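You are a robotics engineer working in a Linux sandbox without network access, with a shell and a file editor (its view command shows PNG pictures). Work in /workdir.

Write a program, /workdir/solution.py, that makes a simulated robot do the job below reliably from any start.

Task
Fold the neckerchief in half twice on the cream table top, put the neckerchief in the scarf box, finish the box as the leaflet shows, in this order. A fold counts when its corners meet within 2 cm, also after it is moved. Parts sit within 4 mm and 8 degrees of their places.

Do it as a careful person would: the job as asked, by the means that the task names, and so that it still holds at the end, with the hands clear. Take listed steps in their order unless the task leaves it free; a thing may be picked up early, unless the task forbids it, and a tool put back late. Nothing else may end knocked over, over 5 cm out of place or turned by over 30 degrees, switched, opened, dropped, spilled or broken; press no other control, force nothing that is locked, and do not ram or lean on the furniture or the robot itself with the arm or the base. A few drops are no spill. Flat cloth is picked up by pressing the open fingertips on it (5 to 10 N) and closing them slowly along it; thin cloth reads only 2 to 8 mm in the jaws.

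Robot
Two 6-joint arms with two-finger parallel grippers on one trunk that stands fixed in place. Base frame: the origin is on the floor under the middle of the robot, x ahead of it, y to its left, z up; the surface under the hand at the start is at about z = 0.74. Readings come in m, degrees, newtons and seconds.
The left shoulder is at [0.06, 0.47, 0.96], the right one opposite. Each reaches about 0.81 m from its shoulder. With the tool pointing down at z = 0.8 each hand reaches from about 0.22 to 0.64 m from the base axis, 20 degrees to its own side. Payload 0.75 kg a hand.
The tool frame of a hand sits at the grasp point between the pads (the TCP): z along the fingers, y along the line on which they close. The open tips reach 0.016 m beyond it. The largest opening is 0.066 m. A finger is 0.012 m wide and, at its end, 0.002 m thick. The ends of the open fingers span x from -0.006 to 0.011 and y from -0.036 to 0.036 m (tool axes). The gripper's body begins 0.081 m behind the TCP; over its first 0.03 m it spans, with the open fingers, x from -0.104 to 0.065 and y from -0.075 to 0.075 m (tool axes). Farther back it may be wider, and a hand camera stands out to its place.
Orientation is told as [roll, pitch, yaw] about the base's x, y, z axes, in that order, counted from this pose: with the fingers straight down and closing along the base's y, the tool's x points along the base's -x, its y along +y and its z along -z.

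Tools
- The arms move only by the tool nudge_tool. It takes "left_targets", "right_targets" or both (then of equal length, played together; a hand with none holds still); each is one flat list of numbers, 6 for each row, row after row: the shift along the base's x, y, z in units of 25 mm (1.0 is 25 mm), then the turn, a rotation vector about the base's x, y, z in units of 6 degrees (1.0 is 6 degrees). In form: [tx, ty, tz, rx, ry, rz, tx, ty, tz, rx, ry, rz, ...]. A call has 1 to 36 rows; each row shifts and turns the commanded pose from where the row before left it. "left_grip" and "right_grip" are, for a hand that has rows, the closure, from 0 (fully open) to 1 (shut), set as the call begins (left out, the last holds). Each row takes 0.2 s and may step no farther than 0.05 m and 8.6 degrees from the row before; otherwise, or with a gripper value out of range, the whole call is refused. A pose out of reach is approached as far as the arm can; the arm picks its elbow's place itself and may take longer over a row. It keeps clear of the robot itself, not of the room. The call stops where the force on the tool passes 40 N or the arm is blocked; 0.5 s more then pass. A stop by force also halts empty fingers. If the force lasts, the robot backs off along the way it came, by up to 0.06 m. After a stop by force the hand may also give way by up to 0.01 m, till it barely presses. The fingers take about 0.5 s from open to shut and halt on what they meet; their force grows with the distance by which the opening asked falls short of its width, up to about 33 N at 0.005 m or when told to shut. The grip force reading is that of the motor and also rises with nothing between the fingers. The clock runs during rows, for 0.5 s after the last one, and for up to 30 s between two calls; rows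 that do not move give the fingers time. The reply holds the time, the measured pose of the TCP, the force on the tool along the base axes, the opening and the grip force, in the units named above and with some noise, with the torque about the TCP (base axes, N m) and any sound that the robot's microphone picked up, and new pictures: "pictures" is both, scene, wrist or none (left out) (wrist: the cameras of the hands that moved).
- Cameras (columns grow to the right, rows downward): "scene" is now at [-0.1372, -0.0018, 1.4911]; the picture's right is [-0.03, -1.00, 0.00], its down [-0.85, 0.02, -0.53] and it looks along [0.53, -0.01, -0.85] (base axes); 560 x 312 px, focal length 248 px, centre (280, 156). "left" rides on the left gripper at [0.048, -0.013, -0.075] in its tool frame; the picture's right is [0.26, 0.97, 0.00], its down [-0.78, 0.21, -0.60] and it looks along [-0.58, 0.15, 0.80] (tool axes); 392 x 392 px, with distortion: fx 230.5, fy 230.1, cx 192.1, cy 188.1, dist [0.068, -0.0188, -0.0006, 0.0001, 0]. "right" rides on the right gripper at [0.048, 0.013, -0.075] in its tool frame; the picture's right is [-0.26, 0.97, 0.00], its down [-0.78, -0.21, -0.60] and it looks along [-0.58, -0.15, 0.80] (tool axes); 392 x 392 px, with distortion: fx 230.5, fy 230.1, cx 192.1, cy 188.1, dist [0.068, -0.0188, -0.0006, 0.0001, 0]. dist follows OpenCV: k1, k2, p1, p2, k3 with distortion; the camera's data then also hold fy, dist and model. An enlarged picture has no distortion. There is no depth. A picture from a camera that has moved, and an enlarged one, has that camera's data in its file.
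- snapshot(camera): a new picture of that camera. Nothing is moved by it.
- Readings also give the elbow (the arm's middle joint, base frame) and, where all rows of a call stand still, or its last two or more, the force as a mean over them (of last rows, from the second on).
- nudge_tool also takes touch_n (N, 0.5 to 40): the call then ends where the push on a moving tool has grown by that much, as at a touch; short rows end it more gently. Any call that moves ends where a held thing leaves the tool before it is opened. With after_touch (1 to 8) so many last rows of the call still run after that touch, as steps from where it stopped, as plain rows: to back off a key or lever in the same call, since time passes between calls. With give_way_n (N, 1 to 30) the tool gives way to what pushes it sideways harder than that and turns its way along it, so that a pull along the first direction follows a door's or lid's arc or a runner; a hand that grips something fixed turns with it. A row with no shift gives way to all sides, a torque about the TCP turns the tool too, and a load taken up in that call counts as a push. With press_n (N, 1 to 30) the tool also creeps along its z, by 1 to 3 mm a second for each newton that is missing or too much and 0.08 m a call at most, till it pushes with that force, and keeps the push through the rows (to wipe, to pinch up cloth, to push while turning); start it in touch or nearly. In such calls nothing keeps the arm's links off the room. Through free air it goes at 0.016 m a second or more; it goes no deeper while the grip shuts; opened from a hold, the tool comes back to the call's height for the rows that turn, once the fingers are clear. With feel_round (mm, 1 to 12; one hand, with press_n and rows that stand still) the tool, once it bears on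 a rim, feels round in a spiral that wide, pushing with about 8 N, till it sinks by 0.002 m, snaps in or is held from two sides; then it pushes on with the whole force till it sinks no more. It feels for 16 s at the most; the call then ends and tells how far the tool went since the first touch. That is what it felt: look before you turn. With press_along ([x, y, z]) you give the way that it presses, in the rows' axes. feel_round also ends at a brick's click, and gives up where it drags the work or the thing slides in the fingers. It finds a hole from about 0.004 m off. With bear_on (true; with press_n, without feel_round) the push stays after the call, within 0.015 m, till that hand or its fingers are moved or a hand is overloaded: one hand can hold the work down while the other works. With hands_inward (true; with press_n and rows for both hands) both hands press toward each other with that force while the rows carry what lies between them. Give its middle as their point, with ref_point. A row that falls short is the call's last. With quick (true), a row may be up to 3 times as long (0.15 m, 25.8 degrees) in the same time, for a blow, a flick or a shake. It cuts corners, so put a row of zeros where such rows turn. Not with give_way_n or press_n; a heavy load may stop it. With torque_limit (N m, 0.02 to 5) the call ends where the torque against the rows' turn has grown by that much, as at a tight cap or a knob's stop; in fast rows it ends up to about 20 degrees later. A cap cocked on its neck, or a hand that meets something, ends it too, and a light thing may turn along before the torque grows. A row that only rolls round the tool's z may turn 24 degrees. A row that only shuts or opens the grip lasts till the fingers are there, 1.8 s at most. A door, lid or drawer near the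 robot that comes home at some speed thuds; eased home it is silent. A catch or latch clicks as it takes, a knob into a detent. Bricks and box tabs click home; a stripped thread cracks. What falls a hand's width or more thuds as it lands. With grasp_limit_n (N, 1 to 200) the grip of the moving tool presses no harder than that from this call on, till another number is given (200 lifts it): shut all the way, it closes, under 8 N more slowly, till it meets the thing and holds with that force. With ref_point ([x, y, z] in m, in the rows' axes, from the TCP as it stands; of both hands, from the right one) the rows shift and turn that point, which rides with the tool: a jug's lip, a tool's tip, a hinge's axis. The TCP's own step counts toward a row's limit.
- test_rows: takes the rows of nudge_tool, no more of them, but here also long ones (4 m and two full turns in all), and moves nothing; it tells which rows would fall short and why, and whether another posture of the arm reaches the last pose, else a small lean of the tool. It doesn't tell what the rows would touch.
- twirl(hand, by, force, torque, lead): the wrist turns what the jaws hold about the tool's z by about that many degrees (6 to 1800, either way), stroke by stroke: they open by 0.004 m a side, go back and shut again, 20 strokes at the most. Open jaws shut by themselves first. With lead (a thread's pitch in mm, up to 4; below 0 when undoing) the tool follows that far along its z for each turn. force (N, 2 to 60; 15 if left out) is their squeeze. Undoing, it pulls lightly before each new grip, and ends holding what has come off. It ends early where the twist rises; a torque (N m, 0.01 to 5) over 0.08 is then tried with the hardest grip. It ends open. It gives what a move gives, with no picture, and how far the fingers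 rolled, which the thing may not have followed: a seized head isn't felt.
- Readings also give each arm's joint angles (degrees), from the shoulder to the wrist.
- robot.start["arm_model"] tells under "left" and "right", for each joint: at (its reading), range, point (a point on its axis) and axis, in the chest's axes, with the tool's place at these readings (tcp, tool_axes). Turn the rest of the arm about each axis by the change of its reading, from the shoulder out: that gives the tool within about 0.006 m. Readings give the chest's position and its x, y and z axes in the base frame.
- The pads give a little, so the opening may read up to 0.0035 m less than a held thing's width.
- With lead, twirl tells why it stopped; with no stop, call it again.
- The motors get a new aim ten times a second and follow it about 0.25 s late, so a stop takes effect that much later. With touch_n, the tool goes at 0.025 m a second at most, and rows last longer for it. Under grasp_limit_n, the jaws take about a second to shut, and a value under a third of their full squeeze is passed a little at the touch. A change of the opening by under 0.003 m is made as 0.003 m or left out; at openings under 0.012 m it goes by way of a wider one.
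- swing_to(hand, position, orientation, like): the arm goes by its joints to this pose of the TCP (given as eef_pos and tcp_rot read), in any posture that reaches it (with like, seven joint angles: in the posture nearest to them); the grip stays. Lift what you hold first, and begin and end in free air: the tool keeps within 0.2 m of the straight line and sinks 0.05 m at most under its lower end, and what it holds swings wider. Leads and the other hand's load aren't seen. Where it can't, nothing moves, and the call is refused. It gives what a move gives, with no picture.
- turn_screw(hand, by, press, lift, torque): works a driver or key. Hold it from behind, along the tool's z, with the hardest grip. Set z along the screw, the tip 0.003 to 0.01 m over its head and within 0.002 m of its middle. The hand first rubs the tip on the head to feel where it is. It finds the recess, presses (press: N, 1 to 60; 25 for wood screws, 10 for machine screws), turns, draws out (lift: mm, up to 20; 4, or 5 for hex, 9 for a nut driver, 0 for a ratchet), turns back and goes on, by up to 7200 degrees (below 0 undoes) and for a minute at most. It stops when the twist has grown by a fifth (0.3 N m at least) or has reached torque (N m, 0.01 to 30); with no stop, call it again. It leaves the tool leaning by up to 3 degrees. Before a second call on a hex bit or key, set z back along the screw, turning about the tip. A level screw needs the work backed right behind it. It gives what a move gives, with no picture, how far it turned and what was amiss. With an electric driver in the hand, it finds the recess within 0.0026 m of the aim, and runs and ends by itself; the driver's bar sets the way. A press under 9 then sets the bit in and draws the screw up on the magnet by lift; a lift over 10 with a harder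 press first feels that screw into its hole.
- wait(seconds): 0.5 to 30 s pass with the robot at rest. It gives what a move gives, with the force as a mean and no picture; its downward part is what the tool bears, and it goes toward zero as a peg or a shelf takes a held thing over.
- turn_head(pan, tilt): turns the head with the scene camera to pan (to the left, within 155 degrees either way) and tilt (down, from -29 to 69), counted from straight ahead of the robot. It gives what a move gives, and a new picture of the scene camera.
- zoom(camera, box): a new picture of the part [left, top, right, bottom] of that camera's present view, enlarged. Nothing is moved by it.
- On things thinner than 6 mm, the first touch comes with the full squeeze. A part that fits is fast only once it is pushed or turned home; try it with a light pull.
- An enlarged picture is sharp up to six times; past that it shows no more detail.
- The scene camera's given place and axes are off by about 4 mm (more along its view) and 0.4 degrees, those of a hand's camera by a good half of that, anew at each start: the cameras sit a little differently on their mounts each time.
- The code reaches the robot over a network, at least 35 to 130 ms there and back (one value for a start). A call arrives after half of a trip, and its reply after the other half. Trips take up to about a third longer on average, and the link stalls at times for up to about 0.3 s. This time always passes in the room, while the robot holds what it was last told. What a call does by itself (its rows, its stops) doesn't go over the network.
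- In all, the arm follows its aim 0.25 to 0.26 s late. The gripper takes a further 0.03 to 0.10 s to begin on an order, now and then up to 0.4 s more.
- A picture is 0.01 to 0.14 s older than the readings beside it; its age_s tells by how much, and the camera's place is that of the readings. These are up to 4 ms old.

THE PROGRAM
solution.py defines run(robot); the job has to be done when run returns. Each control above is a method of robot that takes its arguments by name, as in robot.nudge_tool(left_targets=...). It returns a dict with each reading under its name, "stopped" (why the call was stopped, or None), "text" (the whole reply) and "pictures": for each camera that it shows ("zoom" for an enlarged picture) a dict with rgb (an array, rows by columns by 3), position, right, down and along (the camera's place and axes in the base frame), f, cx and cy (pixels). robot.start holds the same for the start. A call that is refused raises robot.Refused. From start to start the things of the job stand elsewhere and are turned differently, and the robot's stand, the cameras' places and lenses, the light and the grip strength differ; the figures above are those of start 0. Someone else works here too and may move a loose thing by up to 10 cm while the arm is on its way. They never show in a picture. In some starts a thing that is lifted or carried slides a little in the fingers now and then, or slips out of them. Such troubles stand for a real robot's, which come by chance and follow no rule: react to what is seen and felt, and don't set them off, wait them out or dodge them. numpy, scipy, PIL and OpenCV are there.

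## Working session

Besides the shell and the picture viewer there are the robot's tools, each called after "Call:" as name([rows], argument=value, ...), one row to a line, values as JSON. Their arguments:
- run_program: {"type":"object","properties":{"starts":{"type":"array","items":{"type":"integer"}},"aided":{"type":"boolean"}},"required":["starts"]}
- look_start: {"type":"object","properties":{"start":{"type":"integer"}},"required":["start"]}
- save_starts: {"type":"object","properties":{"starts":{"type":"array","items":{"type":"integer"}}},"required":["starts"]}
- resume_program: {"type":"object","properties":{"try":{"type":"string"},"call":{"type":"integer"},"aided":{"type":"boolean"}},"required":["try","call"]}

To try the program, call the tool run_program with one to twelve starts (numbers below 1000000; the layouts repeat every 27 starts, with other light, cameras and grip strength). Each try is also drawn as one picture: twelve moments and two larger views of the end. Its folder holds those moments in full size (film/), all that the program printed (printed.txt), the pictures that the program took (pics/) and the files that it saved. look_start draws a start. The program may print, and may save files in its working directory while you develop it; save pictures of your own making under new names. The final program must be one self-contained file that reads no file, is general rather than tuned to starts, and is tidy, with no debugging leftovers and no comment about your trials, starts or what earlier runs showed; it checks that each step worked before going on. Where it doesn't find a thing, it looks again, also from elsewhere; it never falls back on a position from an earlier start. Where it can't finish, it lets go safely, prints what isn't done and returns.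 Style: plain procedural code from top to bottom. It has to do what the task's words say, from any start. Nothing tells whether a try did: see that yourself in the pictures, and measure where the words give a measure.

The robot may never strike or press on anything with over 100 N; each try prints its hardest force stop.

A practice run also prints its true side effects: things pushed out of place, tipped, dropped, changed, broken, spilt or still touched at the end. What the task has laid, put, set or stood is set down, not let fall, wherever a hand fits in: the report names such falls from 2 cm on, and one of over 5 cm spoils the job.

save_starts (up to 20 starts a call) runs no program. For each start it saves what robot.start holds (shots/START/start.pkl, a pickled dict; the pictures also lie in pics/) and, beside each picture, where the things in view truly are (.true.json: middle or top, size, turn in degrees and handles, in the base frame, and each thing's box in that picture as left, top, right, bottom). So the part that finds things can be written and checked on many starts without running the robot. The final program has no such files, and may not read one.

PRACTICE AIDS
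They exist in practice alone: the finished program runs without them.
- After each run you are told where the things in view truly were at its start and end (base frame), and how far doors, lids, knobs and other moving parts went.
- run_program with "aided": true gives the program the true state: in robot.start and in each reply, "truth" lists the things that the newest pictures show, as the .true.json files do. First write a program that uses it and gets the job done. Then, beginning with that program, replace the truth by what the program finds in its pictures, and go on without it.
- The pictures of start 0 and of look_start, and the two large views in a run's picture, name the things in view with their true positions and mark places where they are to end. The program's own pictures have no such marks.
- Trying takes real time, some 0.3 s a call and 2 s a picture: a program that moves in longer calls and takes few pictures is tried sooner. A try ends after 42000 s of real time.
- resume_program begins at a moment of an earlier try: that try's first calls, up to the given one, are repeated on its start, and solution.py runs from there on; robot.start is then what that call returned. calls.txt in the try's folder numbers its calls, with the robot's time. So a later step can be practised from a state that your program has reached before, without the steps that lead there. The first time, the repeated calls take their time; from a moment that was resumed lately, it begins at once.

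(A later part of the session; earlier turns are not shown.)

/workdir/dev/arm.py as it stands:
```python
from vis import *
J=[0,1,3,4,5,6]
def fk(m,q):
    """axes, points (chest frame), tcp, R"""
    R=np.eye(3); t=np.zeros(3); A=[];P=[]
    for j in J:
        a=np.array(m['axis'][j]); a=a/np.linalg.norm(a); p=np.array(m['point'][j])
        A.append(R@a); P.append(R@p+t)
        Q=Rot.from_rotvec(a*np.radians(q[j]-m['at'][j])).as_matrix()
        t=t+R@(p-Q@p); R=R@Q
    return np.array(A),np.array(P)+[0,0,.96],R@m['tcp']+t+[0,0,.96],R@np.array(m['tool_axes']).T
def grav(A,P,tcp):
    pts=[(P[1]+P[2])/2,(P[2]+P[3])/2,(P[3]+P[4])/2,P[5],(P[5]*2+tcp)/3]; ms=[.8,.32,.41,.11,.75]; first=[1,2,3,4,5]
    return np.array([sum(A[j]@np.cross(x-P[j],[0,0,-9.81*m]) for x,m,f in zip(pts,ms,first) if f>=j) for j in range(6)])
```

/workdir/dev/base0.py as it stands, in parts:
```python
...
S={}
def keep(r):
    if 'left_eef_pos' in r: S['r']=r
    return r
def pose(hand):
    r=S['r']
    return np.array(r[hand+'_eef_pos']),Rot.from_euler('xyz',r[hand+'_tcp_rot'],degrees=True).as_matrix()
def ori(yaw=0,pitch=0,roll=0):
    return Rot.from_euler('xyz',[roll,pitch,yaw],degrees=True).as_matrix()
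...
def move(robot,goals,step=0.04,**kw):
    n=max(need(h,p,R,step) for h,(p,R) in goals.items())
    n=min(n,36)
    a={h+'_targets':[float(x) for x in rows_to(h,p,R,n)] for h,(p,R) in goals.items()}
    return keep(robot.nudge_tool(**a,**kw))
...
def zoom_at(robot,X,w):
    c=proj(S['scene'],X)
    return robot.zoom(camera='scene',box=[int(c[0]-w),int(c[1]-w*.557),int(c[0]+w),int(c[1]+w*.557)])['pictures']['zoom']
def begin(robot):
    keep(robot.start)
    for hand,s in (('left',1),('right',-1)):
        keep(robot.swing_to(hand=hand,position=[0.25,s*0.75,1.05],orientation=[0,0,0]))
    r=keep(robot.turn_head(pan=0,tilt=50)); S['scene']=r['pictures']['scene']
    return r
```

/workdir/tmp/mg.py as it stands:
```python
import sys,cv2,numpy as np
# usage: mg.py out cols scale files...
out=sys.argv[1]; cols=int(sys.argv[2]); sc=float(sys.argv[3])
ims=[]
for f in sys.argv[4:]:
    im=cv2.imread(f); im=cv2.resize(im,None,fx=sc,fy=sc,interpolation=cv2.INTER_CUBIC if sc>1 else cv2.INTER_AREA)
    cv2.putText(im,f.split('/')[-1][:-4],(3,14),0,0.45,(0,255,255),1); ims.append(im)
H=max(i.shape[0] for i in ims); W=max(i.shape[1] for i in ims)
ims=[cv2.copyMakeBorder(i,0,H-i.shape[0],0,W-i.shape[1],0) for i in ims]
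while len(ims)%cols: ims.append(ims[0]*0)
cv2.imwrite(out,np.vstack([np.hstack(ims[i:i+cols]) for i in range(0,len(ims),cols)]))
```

Call:
run_program(starts=[1003,2005,3009,4020], aided=true)

```text
start 1003: the program ran to its end; ended at 61 s after 39 calls; force stops 0; side effects: none; picture: runs/009_start1003/film.png
truly, at the start (base frame, m): neckerchief middle [0.447, 0.159, 0.759], its own corners [[0.431, 0.244, 0.741], [0.391, 0.153, 0.741], [0.406, -0.017, 0.741], [0.509, 0.177, 0.741]], 27% lying open; scarf box top [0.36, -0.285, 0.744], turned -90.0 degrees; scarf box lid middle [0.432, 0.501, 0.766], turned -84.0 degrees; scent bottle middle [0.682, 0.542, 0.756], turned -42.0 degrees; cedar block middle [0.743, 0.293, 0.755], turned 9.0 degrees; ring case middle [0.47, 0.294, 0.755], turned 60.0 degrees; guest soap middle [0.376, -0.054, 0.754], turned -178.0 degrees; lip balm middle [0.645, -0.189, 0.754], turned 58.0 degrees; scarf box middle [0.39, -0.285, 0.76], turned -90.0 degrees
truly, at the end (base frame, m): neckerchief middle [0.447, 0.159, 0.759], its own corners [[0.431, 0.244, 0.741], [0.391, 0.153, 0.741], [0.406, -0.017, 0.741], [0.509, 0.177, 0.741]], 27% lying open; cream table top top [0.56, 0.1, 0.74], turned -90.0 degrees; scarf box top [0.36, -0.285, 0.744], turned -90.0 degrees; scarf box lid middle [0.432, 0.501, 0.766], turned -84.0 degrees; scent bottle middle [0.682, 0.542, 0.756], turned -42.0 degrees; cedar block middle [0.743, 0.293, 0.755], turned 9.0 degrees; ring case middle [0.47, 0.294, 0.755], turned 60.0 degrees; guest soap middle [0.376, -0.054, 0.754], turned -178.0 degrees; lip balm middle [0.645, -0.189, 0.754], turned 58.0 degrees; scarf box middle [0.39, -0.285, 0.76], turned -90.0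 degrees
0 None [-0.003  0.002  0.002] [-0.004 -0.003 -0.001]
1 None [ 0.001  0.002 -0.005] [0.003 0.004 0.   ]
2 None [-0.    -0.     0.005] [-0.003 -0.002  0.002]
3 None [ 0.002 -0.004  0.004] [-0.014 -0.009 -0.01 ]
4 None [-0.    -0.004 -0.02 ] [ 0.006  0.002 -0.003]
5 None [-0.     0.005 -0.005] [-0.001  0.002  0.003]
6 None [ 0.001 -0.003  0.   ] [-0.002 -0.004 -0.001]
7 None [-0.004 -0.     0.007] [ 0.006  0.    -0.004]
8 None [-0.001 -0.006 -0.008] [-0.004  0.001  0.006]
9 None [0.002 0.001 0.005] [-0.001  0.003 -0.007]
10 None [ 0.001  0.007 -0.003] [-0.    -0.001 -0.001]
11 None [-0.001 -0.006  0.002] [0.002 0.    0.003]
12 None [-0.003  0.001  0.004] [-0.003  0.001  0.003]
13 None [-0.002 -0.    -0.002] [ 0.004 -0.002  0.002]
14 None [-0.001 -0.001 -0.001] [-0.008  0.001 -0.001]
15 None [ 0.004  0.004 -0.003] [ 0.008  0.001 -0.   ]

start 2005: the program ran to its end; ended at 63 s after 39 calls; force stops 0; side effects: none; picture: runs/009_start2005/film.png
truly, at the start (base frame, m): neckerchief middle [0.444, -0.026, 0.758], its own corners [[0.457, 0.071, 0.741], [0.377, -0.013, 0.741], [0.404, -0.171, 0.741], [0.536, -0.028, 0.741]], 26% lying open; cream table top top [0.56, 0.0, 0.74], turned -90.0 degrees; scarf box top [0.359, -0.385, 0.744], turned -90.0 degrees; scarf box lid middle [0.383, 0.35, 0.766], turned -87.0 degrees; scent bottle middle [0.638, 0.102, 0.756], turned -154.0 degrees; cedar block middle [0.718, 0.218, 0.755], turned -161.0 degrees; ring case middle [0.487, 0.581, 0.755], turned 26.0 degrees; guest soap middle [0.547, -0.199, 0.754], turned -62.0 degrees; lip balm middle [0.581, -0.369, 0.754], turned -113.0 degrees; scarf box middle [0.39, -0.385, 0.76], turned -90.0 degrees; leaflet middle [0.804, -0.288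, 0.873], turned -92.0 degrees
truly, at the end (base frame, m): neckerchief middle [0.444, -0.026, 0.758], its own corners [[0.457, 0.071, 0.741], [0.377, -0.013, 0.741], [0.404, -0.171, 0.741], [0.536, -0.028, 0.741]], 26% lying open; cream table top top [0.56, 0.0, 0.74], turned -90.0 degrees; scarf box top [0.359, -0.385, 0.744], turned -90.0 degrees; scarf box lid middle [0.383, 0.35, 0.766], turned -87.0 degrees; scent bottle middle [0.638, 0.102, 0.756], turned -154.0 degrees; cedar block middle [0.718, 0.218, 0.755], turned -161.0 degrees; ring case middle [0.487, 0.581, 0.755], turned 26.0 degrees; guest soap middle [0.547, -0.199, 0.754], turned -62.0 degrees; lip balm middle [0.581, -0.369, 0.754], turned -113.0 degrees; scarf box middle [0.39, -0.385, 0.76], turned -90.0 degrees
0 None [-0.038  0.059 -0.008] [-0.014 -0.033 -0.   ]
1 None [0.001 0.002 0.001] [-0.     0.002  0.003]
2 None [-0.003  0.003  0.005] [-0.001  0.001 -0.011]
3 None [ 0.    -0.002 -0.006] [-0.002 -0.005  0.008]
4 None [-0.001  0.002  0.   ] [ 0.002  0.002 -0.001]
5 None [ 0.003 -0.002 -0.   ] [ 0.001  0.004 -0.003]
6 None [-0.002  0.003 -0.001] [ 0.003 -0.001 -0.   ]
7 None [-0.    -0.005  0.   ] [-0.003 -0.001  0.007]
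8 None [ 0.004  0.002 -0.002] [-0.002 -0.003 -0.004]
9 None [-0.003 -0.     0.   ] [ 0.  0. -0.]
10 None [-0.     0.001  0.008] [ 0.001  0.005 -0.002]
11 None [-0.001  0.002 -0.005] [-0.001 -0.005  0.003]
12 None [0.001 0.001 0.001] [-0.     0.003 -0.   ]
13 None [ 0.002 -0.004 -0.001] [-0.001 -0.003 -0.003]
14 None [-0.003  0.002  0.003] [ 0.001 -0.     0.002]
15 None [ 0.004 -0.    -0.002] [-0.001  0.002  0.003]

start 3009: the program ran to its end; ended at 60 s after 39 calls; force stops 0; side effects: none; picture: runs/009_start3009/film.png
truly, at the start (base frame, m): neckerchief middle [0.494, -0.068, 0.762], its own corners [[0.47, 0.03, 0.742], [0.432, -0.086, 0.741], [0.422, -0.221, 0.741], [0.537, -0.039, 0.741]], 23% lying open; cream table top top [0.61, -0.05, 0.74], turned -90.0 degrees; scarf box top [0.409, -0.435, 0.744], turned -90.0 degrees; scarf box lid middle [0.461, 0.411, 0.766], turned -162.0 degrees; scent bottle middle [0.549, 0.053, 0.756], turned -162.0 degrees; cedar block middle [0.516, 0.11, 0.755], turned -18.0 degrees; ring case middle [0.425, 0.102, 0.755], turned -90.0 degrees; guest soap middle [0.678, -0.178, 0.754], turned 171.0 degrees; lip balm middle [0.64, -0.537, 0.754], turned -77.0 degrees; scarf box middle [0.44, -0.435, 0.76], turned -90.0 degrees
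truly, at the end (base frame, m): neckerchief middle [0.494, -0.068, 0.762], its own corners [[0.47, 0.03, 0.742], [0.432, -0.086, 0.741], [0.422, -0.221, 0.741], [0.537, -0.039, 0.741]], 23% lying open; cream table top top [0.61, -0.05, 0.74], turned -90.0 degrees; scarf box top [0.409, -0.435, 0.744], turned -90.0 degrees; scarf box lid middle [0.461, 0.411, 0.766], turned -162.0 degrees; scent bottle middle [0.549, 0.053, 0.756], turned -162.0 degrees; cedar block middle [0.516, 0.11, 0.755], turned -18.0 degrees; ring case middle [0.425, 0.102, 0.755], turned -90.0 degrees; guest soap middle [0.678, -0.178, 0.754], turned 171.0 degrees; lip balm middle [0.64, -0.537, 0.754], turned -77.0 degrees; scarf box middle [0.44, -0.435, 0.76], turned -90.0 degrees; leaflet middle [0.819, -0.439, 0.873], turned -83.0 degrees
0 None [-0.002  0.002  0.001] [-0.003  0.001 -0.   ]
1 None [ 0.002 -0.001 -0.006] [ 0.002  0.001 -0.001]
2 None [-0.007  0.022 -0.001] [-0.001  0.     0.005]
3 None [-0.001 -0.002 -0.006] [ 0.    -0.    -0.001]
4 None [-0.001 -0.009 -0.016] [ 0.012  0.008 -0.005]
5 None [-0.001  0.004 -0.007] [-0.004 -0.     0.005]
6 None [0.004 0.    0.002] [ 0.001 -0.003 -0.002]
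7 None [-0.003 -0.     0.011] [ 0.003  0.004 -0.004]
8 None [-0.    -0.004 -0.014] [-0.003 -0.002  0.003]
9 None [-0.007  0.005  0.005] [0.002 0.012 0.004]
10 None [ 0.002  0.003 -0.006] [-0.003 -0.     0.005]
11 None [-0.002 -0.001  0.006] [0.002 0.001 0.003]
12 None [-0.001  0.     0.002] [ 0.002 -0.001 -0.005]
13 None [ 0.001 -0.002  0.   ] [-0.006 -0.002  0.002]
14 None [-0.004 -0.001 -0.003] [ 0.005  0.004 -0.004]
15 None [ 0.012  0.007 -0.012] [-0.013  0.011 -0.021]

start 4020: the program ran to its end; ended at 60 s after 39 calls; force stops 0; side effects: none; picture: runs/009_start4020/film.png
truly, at the start (base frame, m): neckerchief middle [0.431, -0.135, 0.758], its own corners [[0.406, -0.04, 0.748], [0.369, -0.142, 0.741], [0.37, -0.273, 0.742], [0.508, -0.111, 0.741]], 26% lying open; cream table top top [0.56, -0.1, 0.74], turned -90.0 degrees; scarf box top [0.36, -0.485, 0.744], turned -90.0 degrees; scarf box lid middle [0.385, 0.332, 0.766], turned 7.0 degrees; scent bottle middle [0.604, 0.046, 0.756], turned 168.0 degrees; cedar block middle [0.648, 0.386, 0.755], turned 169.0 degrees; ring case middle [0.57, 0.305, 0.755], turned 140.0 degrees; guest soap middle [0.612, -0.116, 0.754], turned 117.0 degrees; lip balm middle [0.642, -0.387, 0.754], turned 112.0 degrees; scarf box middle [0.39, -0.485, 0.76], turned -90.0 degrees; folded shorts middle [0.339, 1.011, 0.78], turned -90.0 degrees; folded shorts middle [0.34, 1.018, 0.764], turned -89.0 degrees; folded shorts middle [0.347, 1.018, 0.748], turned -91.0 degrees
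truly, at the end (base frame, m): neckerchief middle [0.431, -0.135, 0.758], its own corners [[0.406, -0.04, 0.748], [0.369, -0.142, 0.741], [0.37, -0.273, 0.742], [0.508, -0.111, 0.741]], 26% lying open; cream table top top [0.56, -0.1, 0.74], turned -90.0 degrees; scarf box top [0.36, -0.485, 0.744], turned -90.0 degrees; scarf box lid middle [0.385, 0.332, 0.766], turned 7.0 degrees; scent bottle middle [0.604, 0.046, 0.756], turned 168.0 degrees; cedar block middle [0.648, 0.386, 0.755], turned 169.0 degrees; ring case middle [0.57, 0.305, 0.755], turned 140.0 degrees; guest soap middle [0.612, -0.116, 0.754], turned 117.0 degrees; lip balm middle [0.642, -0.387, 0.754], turned 112.0 degrees; scarf box middle [0.39, -0.485, 0.76], turned -90.0 degrees
0 None [-0.042  0.069 -0.004] [-0.015 -0.026  0.001]
1 None [ 0.004 -0.    -0.   ] [0.002 0.002 0.002]
2 None [-0.002  0.     0.005] [-0.     0.003 -0.004]
3 None [-0.002 -0.002 -0.005] [-0.001 -0.004  0.003]
4 None [-0.     0.001 -0.001] [ 0.001 -0.001 -0.002]
5 None [ 0.003 -0.     0.002] [-0.     0.004  0.003]
6 None [-0.003  0.003 -0.001] [ 0.002 -0.002 -0.008]
7 None [-0.003 -0.008 -0.002] [-0.002 -0.     0.008]
8 None [ 0.004  0.003 -0.002] [-0.001 -0.004 -0.011]
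9 None [-0.003 -0.002 -0.001] [ 0.    -0.     0.007]
10 None [-0.001  0.002  0.009] [0.003 0.004 0.   ]
11 None [-0.001  0.002 -0.005] [-0.003 -0.004  0.001]
12 None [0.005 0.003 0.   ] [-0.042  0.052  0.031]
13 None [ 0.001 -0.004 -0.001] [-0.    -0.003 -0.001]
14 None [-0.001  0.002  0.005] [0.    0.003 0.001]
15 None [ 0.003  0.002 -0.004] [-0.004  0.004 -0.007]
```

```bash
cd /workdir; sed -i "s/^solve('off'.*/solve('off',1e-9,1e-9,1e-9)/" tmp/c2.py; for d in runs/009_*; do for h in right left; do echo == $d $h; python3 tmp/c2.py $d $h | sed -n 2,3p; done; done
```

```text
== runs/009_start1003 right
off rms 0.238 med 0.13
  off [-0.76 -0.01  0.14  2.8  -1.37  4.51] mount [-0.3  -0.09  0.46] [-2.28 -2.31  3.19] obj [ 1.86  1.9  -0.   -0.23 -0.36 -4.38]
== runs/009_start1003 left
off rms 0.197 med 0.11
  off [ 0.21  0.42 -0.65 -1.21 -1.47 -1.94] mount [-0.03 -0.15  0.35] [ 0.97  0.74 -3.74] obj [ 8.47  0.85 -0.73  0.23  0.15  0.14]
== runs/009_start2005 right
off rms 0.202 med 0.109
  off [ 0.61  0.08 -0.36 -2.42 -0.62  2.91] mount [ 0.04 -0.01  0.84] [-0.27 -0.88  1.25] obj [ 4.14 -2.02  0.   -1.76 -2.07 -0.01]
== runs/009_start2005 left
off rms 0.254 med 0.146
  off [ 0.67 -0.04  0.13 -2.31  1.97 -0.17] mount [-0.04 -0.24 -0.54] [ 4.   -1.44 -0.3 ] obj [-8.08  3.95 -0.76  1.09  1.3   0.  ]
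== runs/009_start3009 right
off rms 0.216 med 0.111
  off [-0.8  -0.03  0.08  2.23  0.36 -2.14] mount [-0.17  0.06 -0.01] [-2.07 -0.19  1.32] obj [-2.02  0.09 -0.   -1.95 -2.57 -1.69]
== runs/009_start3009 left
off rms 0.216 med 0.097
  off [-0.93  0.2  -0.33  2.34  1.19 -0.7 ] mount [-0.11 -0.05 -0.2 ] [0.95 0.6  0.7 ] obj [-4.28 -0.89  1.08  0.4   0.54 -0.06]
== runs/009_start4020 right
off rms 0.193 med 0.114
  off [ 0.38 -0.2   0.45 -1.35 -0.29 -2.52] mount [-0.3  -0.15 -0.02] [-0.57 -1.6   3.25] obj [-2.56 -2.04 -0.   -1.13 -1.23 -3.2 ]
== runs/009_start4020 left
off rms 0.276 med 0.156
  off [ 0.75 -0.03  0.57 -1.59  1.02 -1.05] mount [ 0.02 -0.13  0.32] [-2.25 -0.28  2.57] obj [-7.74 -2.11  1.    1.22  1.35 -0.33]
```

```bash
cd /workdir; cat dev/base0.py > solution.py; cat >> solution.py <<'E'
def st(tag,r,h='right'):
    print(tag,r['time_s'],r['stopped'],r[h+'_eef_pos'],r[h+'_ft_force'],r[h+'_grip_width'],r[h+'_gripper_force'])
def oc(r):
    print('   ',[(t['own_corners'],t['lies_open']) for t in r['truth'] if t['name']=='neckerchief'])
def run(robot):
    r=begin(robot)
    h='right'; R=ori(0)
    g=np.array([0.478,-0.128,0.80])
    keep(robot.swing_to(hand=h,position=[0.4,-0.2,0.95],orientation=[0,0,0]))
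    move(robot,{h:(g,R)},right_grip=0.4)
    r=move(robot,{h:(g-[0,0,.025],R)},pictures='wrist'); st('over',r)
    r=keep(robot.nudge_tool(right_targets=[0,0,-0.2,0,0,0]*8,touch_n=4)); st('touch',r)
    r=keep(robot.nudge_tool(right_targets=[0]*6*4,press_n=6,pictures='wrist')); st('press',r)
    for c in (0.55,0.7,0.85,1):
        r=keep(robot.nudge_tool(right_targets=[0]*6*2,press_n=6,right_grip=c,pictures='wrist')); st('close',r)
    r=keep(robot.nudge_tool(right_targets=[0,0,.5,0,0,0]*4,pictures='both')); st('lift',r); oc(r)
    zoom_at(robot,pose(h)[0],47)
    r=move(robot,{h:([0.42,-0.05,1.1],R)},step=0.02,pictures='both'); st('lift',r); oc(r)
    r=move(robot,{h:([0.42,-0.05,1.3],ori(0,-30))},step=0.02,pictures='both'); st('lift',r); oc(r)
    r=move(robot,{h:([0.42,-0.05,1.42],ori(0,-60))},step=0.02,pictures='both'); st('lift',r); oc(r)
    r=keep(robot.wait(seconds=2))
    r=keep(robot.turn_head(pan=0,tilt=35)); oc(r)
    S['scene']=r['pictures']['scene']
    zoom_at(robot,[0.42,-0.05,1.0],200)
E
```

```text
(no output)
```

Call:
run_program(starts=[1], aided=true)

```text
start 1: the program ran to its end; ended at 36 s after 20 calls; force stops 0; side effects: neckerchief is still touched; picture: runs/010_start1/film.png
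truly, at the start (base frame, m): neckerchief middle [0.411, -0.02, 0.761], its own corners [[0.378, 0.086, 0.741], [0.364, -0.036, 0.741], [0.48, -0.151, 0.741], [0.441, 0.03, 0.741]], 25% lying open; cream table top top [0.56, 0.0, 0.74], turned -90.0 degrees; scarf box top [0.359, -0.385, 0.744], turned -90.0 degrees; scarf box lid middle [0.38, 0.41, 0.766], turned -95.0 degrees; scent bottle middle [0.721, 0.333, 0.756], turned -116.0 degrees; cedar block middle [0.661, 0.289, 0.755], turned 177.0 degrees; ring case middle [0.594, 0.123, 0.755], turned 52.0 degrees; guest soap middle [0.64, -0.383, 0.754], turned 91.0 degrees; lip balm middle [0.58, -0.354, 0.754], turned -31.0 degrees
truly, at the end (base frame, m): neckerchief middle [0.412, -0.037, 0.827], its own corners [[0.385, 0.078, 0.741], [0.355, -0.027, 0.741], [0.44, -0.107, 0.97], [0.442, -0.055, 0.741]], 13% lying open; cream table top top [0.56, 0.0, 0.74], turned -90.0 degrees; scarf box top [0.359, -0.385, 0.744], turned -90.0 degrees; scarf box lid middle [0.38, 0.41, 0.766], turned -95.0 degrees; scent bottle middle [0.721, 0.333, 0.756], turned -116.0 degrees; cedar block middle [0.661, 0.289, 0.755], turned 177.0 degrees; ring case middle [0.594, 0.123, 0.755], turned 52.0 degrees; guest soap middle [0.64, -0.383, 0.754], turned 91.0 degrees; lip balm middle [0.58, -0.354, 0.754], turned -31.0 degrees; scarf box middle [0.39, -0.385, 0.76], turned -90.0 degrees; leaflet middle [0.802, -0.232, 0.873], turned -91.0 degrees
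over 10.4 None [0.4785, -0.1271, 0.7757] [-9.2, -7.0, 1.8] 0.04 0.0
touch 12.3 stopped in row 6 (right hand): the force on the tool changed by as much as was asked; the commanded pose now lies on the row's line, as far along as the tool got [0.481, -0.1254, 0.7571] [9.3, 7.8, -0.3] 0.039 0.1
press 13.7 None [0.482, -0.1245, 0.7569] [-10.5, -7.8, 9.5] 0.0394 0.8
close 15.5 None [0.4827, -0.123, 0.7568] [-1.1, -0.7, 9.4] 0.0301 0.1
close 17.5 None [0.4841, -0.121, 0.7569] [4.6, 4.0, 9.1] 0.0195 0.2
close 19.3 None [0.4846, -0.1209, 0.7567] [3.7, 1.4, 9.2] 0.0087 0.1
close 25.1 None [0.4843, -0.121, 0.7566] [-4.9, -3.2, 8.2] 0.0018 10.8
lift 26.6 None [0.4763, -0.1272, 0.7813] [4.6, 2.4, -4.8] 0.0018 10.7
    [([[0.378, 0.086, 0.741], [0.364, -0.036, 0.741], [0.483, -0.168, 0.745], [0.441, 0.03, 0.741]], 0.25)]
lift 29.8 None [0.4457, -0.0709, 1.0087] [-5.1, -6.1, -1.9] 0.0018 10.6
    [([[0.384, 0.078, 0.741], [0.356, -0.027, 0.741], [0.439, -0.105, 0.953], [0.446, -0.049, 0.741]], 0.13)]
lift 30.6 None [0.4444, -0.0715, 1.0126] [-2.8, -2.9, -2.0] 0.0018 10.4
    [([[0.384, 0.078, 0.741], [0.356, -0.027, 0.741], [0.44, -0.108, 0.96], [0.446, -0.049, 0.741]], 0.14)]
lift 31.7 None [0.4424, -0.0699, 1.0208] [1.3, 1.8, -5.0] 0.0018 10.8
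    [([[0.385, 0.078, 0.741], [0.356, -0.027, 0.741], [0.44, -0.108, 0.968], [0.442, -0.054, 0.741]], 0.13)]
    [([[0.385, 0.078, 0.741], [0.355, -0.027, 0.741], [0.44, -0.107, 0.97], [0.442, -0.055, 0.741]], 0.13)]
```

```bash
cd /workdir; d=runs/$(ls runs|tail -1); python3 tmp/mg.py tmp/a.png 5 0.8 $(ls $d/pics/*_right.png | tail -n +2); python3 tmp/mg.py tmp/b.png 3 1 $(ls $d/pics/*_{scene,zoom}.png | tail -n +4)
```

```text
(no output)
```

View /workdir/tmp/a.png

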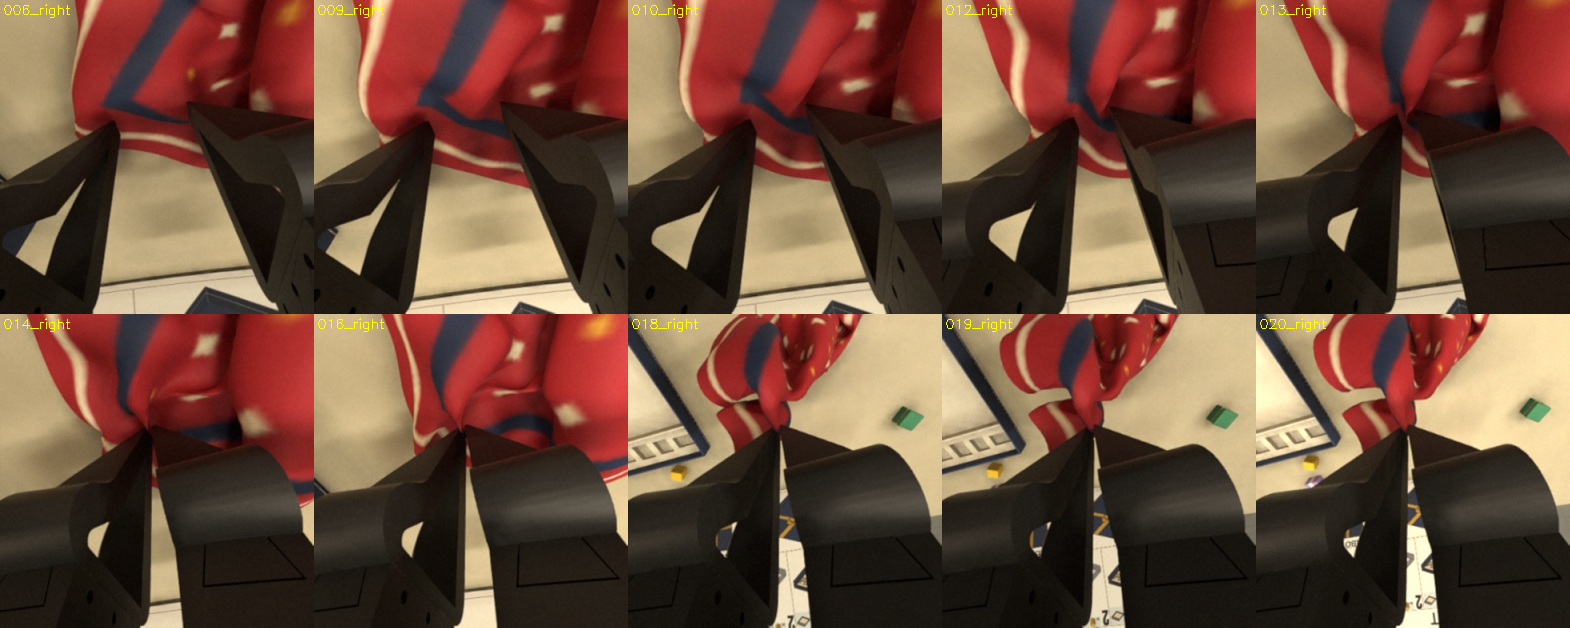

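View /workdir/tmp/b.png

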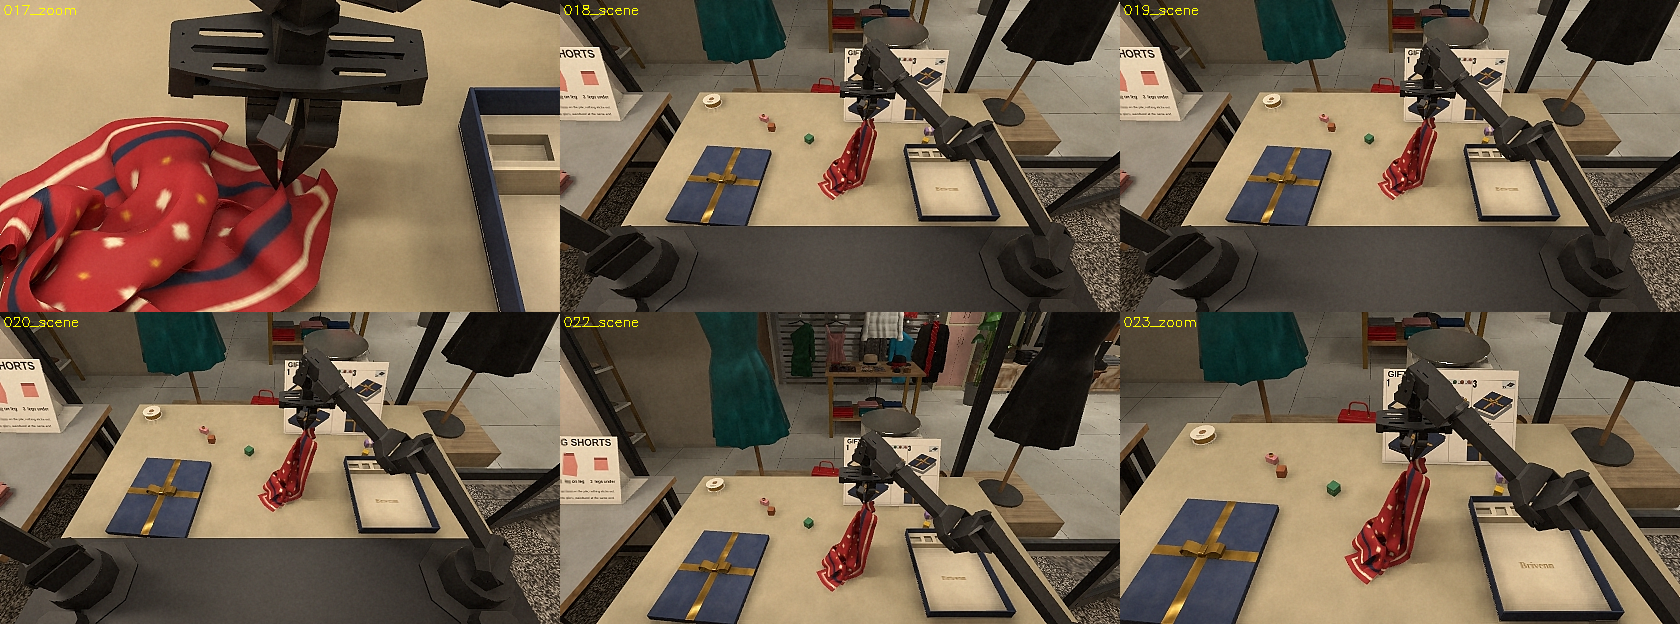

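```bash
cd /workdir
python3 - <<'E'
import pickle,numpy as np,json
for s in range(0,40,1):
    d=pickle.load(open(f'/workdir/shots/{s}/start.pkl','rb')); p=d['pictures']['scene']
    T=json.load(open(f'/workdir/shots/{s}/pics/000_scene.true.json'))['things']
    g=lambda n:[t for t in T if t['name']==n and 'centre' in t]
    b=[t for t in T if t['name']=='scarf box' and 'top' in t][0]['top']
    if s<27: print(s,p['f'],d['head pan, tilt'],d['left_eef_pos'][2],d['right_eef_pos'][2],'box',b[:2],'lid',[(t['centre'][:2],t['yaw']) for t in g('scarf box lid')],[t['centre'][:2] for t in g('leaflet')], 'r',[round(float(min(np.hypot(t['centre'][0]-.06,abs(t['centre'][1])-.47),9)),2) for n in ['scent bottle','cedar block','ring case','guest soap','lip balm'] for t in g(n)])
    else: print(s,p['f'],end='; ')
E
```

```text
0 248.1 [-1.5, 57.8] 1.004 1.0792 box [0.359, -0.385] lid [([0.422, 0.461], -96.0)] [] r [0.73, 0.57, 0.58, 0.62, 0.56]
1 251.8 [0.0, 52.9] 1.0738 1.0569 box [0.359, -0.385] lid [([0.38, 0.41], -95.0)] [] r [0.68, 0.63, 0.64, 0.59, 0.53]
2 227.5 [4.6, 53.6] 0.9998 1.08 box [0.36, -0.285] lid [([0.41, 0.489], -90.0)] [] r [0.59, 0.46, 0.32, 0.6, 0.72]
3 187.9 [-4.5, 41.1] 1.0045 0.9973 box [0.359, -0.385] lid [([0.39, 0.458], -3.0)] [] r [0.47, 0.64, 0.53, 0.62, 0.55]
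4 256.9 [0.1, 45.6] 1.0532 1.0045 box [0.36, -0.285] lid [([0.432, 0.501], -84.0)] [] r [0.63, 0.71, 0.45, 0.52, 0.65]
5 219.1 [7.5, 50.8] 1.0369 1.0261 box [0.359, -0.435] lid [([0.39, 0.309], -169.0)] [] r [0.59, 0.56, 0.68, 0.55, 0.66]
6 186.4 [3.8, 54.5] 1.0242 1.0552 box [0.359, -0.485] lid [([0.367, 0.352], -171.0)] [[0.778, -0.477]] r [0.62, 0.65, 0.5, 0.59, 0.53]
7 203.2 [3.7, 44.4] 1.056 1.0168 box [0.359, -0.385] lid [([0.383, 0.35], -87.0)] [] r [0.69, 0.7, 0.44, 0.56, 0.53]
8 238.3 [0.9, 45.5] 0.9797 1.0579 box [0.359, -0.385] lid [([0.419, 0.438], -28.0)] [] r [0.54, 0.64, 0.53, 0.6, 0.61]
9 255.2 [0.4, 54.3] 0.9749 1.0627 box [0.359, -0.385] lid [([0.426, 0.376], -91.0)] [] r [0.44, 0.57, 0.68, 0.59, 0.72]
10 250.3 [1.1, 54.2] 1.033 1.0647 box [0.359, -0.385] lid [([0.391, 0.389], -164.0)] [] r [0.66, 0.66, 0.65, 0.43, 0.54]
11 220.6 [4.3, 59.9] 1.0531 1.0026 box [0.359, -0.335] lid [([0.396, 0.453], -86.0)] [[0.786, -0.164]] r [0.66, 0.42, 0.58, 0.58, 0.58]
12 258.8 [5.6, 59.1] 1.0188 0.9788 box [0.409, -0.435] lid [([0.461, 0.411], -162.0)] [[0.819, -0.439]] r [0.64, 0.58, 0.52, 0.68, 0.58]
13 205.0 [1.8, 42.5] 1.0407 1.0282 box [0.359, -0.385] lid [([0.471, 0.403], -98.0)] [] r [0.41, 0.48, 0.59, 0.58, 0.62]
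14 240.9 [-0.1, 48.2] 1.0006 1.0277 box [0.36, -0.435] lid [([0.38, 0.372], -89.0)] [] r [0.59, 0.55, 0.68, 0.58, 0.63]
15 234.5 [-5.5, 48.8] 1.0501 1.0092 box [0.359, -0.335] lid [([0.415, 0.435], -88.0)] [] r [0.42, 0.6, 0.71, 0.56, 0.71]
16 216.0 [-0.6, 61.6] 0.9764 1.0656 box [0.36, -0.485] lid [([0.391, 0.362], 165.0)] [] r [0.67, 0.5, 0.65, 0.64, 0.56]
17 249.8 [-0.9, 55.0] 1.0469 1.0446 box [0.359, -0.385] lid [([0.42, 0.402], -88.0)] [] r [0.71, 0.52, 0.68, 0.63, 0.56]
18 234.1 [-0.1, 62.0] 1.0769 1.0171 box [0.36, -0.385] lid [([0.431, 0.394], -2.0)] [] r [0.63, 0.6, 0.56, 0.68, 0.52]
19 207.2 [4.8, 43.8] 0.9895 1.0126 box [0.359, -0.435] lid [([0.416, 0.382], -80.0)] [] r [0.66, 0.45, 0.67, 0.59, 0.55]
20 221.1 [5.0, 57.8] 1.0411 0.9784 box [0.359, -0.285] lid [([0.421, 0.566], -165.0)] [[0.798, -0.207]] r [0.55, 0.67, 0.6, 0.57, 0.67]
21 194.4 [1.6, 54.9] 0.9989 1.0168 box [0.435, -0.434] lid [([0.468, 0.404], -121.0)] [] r [0.59, 0.62, 0.5, 0.62, 0.5]
22 202.6 [-2.7, 57.6] 0.9927 1.0801 box [0.359, -0.385] lid [([0.41, 0.323], -3.0)] [] r [0.66, 0.6, 0.54, 0.61, 0.73]
23 252.2 [0.1, 50.7] 1.0391 1.0104 box [0.359, -0.385] lid [([0.374, 0.407], -178.0)] [] r [0.66, 0.68, 0.55, 0.54, 0.57]
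24 193.2 [6.6, 42.1] 0.9823 1.0754 box [0.359, -0.485] lid [([0.385, 0.332], 7.0)] [] r [0.69, 0.59, 0.54, 0.66, 0.59]
25 209.7 [-2.4, 58.8] 1.0298 1.0344 box [0.359, -0.385] lid [([0.449, 0.393], 5.0)] [] r [0.7, 0.53, 0.74, 0.66, 0.54]
26 228.1 [-2.1, 62.1] 0.9641 0.9836 box [0.359, -0.385] lid [([0.397, 0.478], 1.0)] [] r [0.61, 0.6, 0.54, 0.57, 0.63]
27 191.8; 28 192.1; 29 240.9; 30 203.2; 31 241.5; 32 233.0; 33 208.9; 34 231.1; 35 219.8; 36 202.4; 37 242.5; 38 223.9; 39 221.5; 
```

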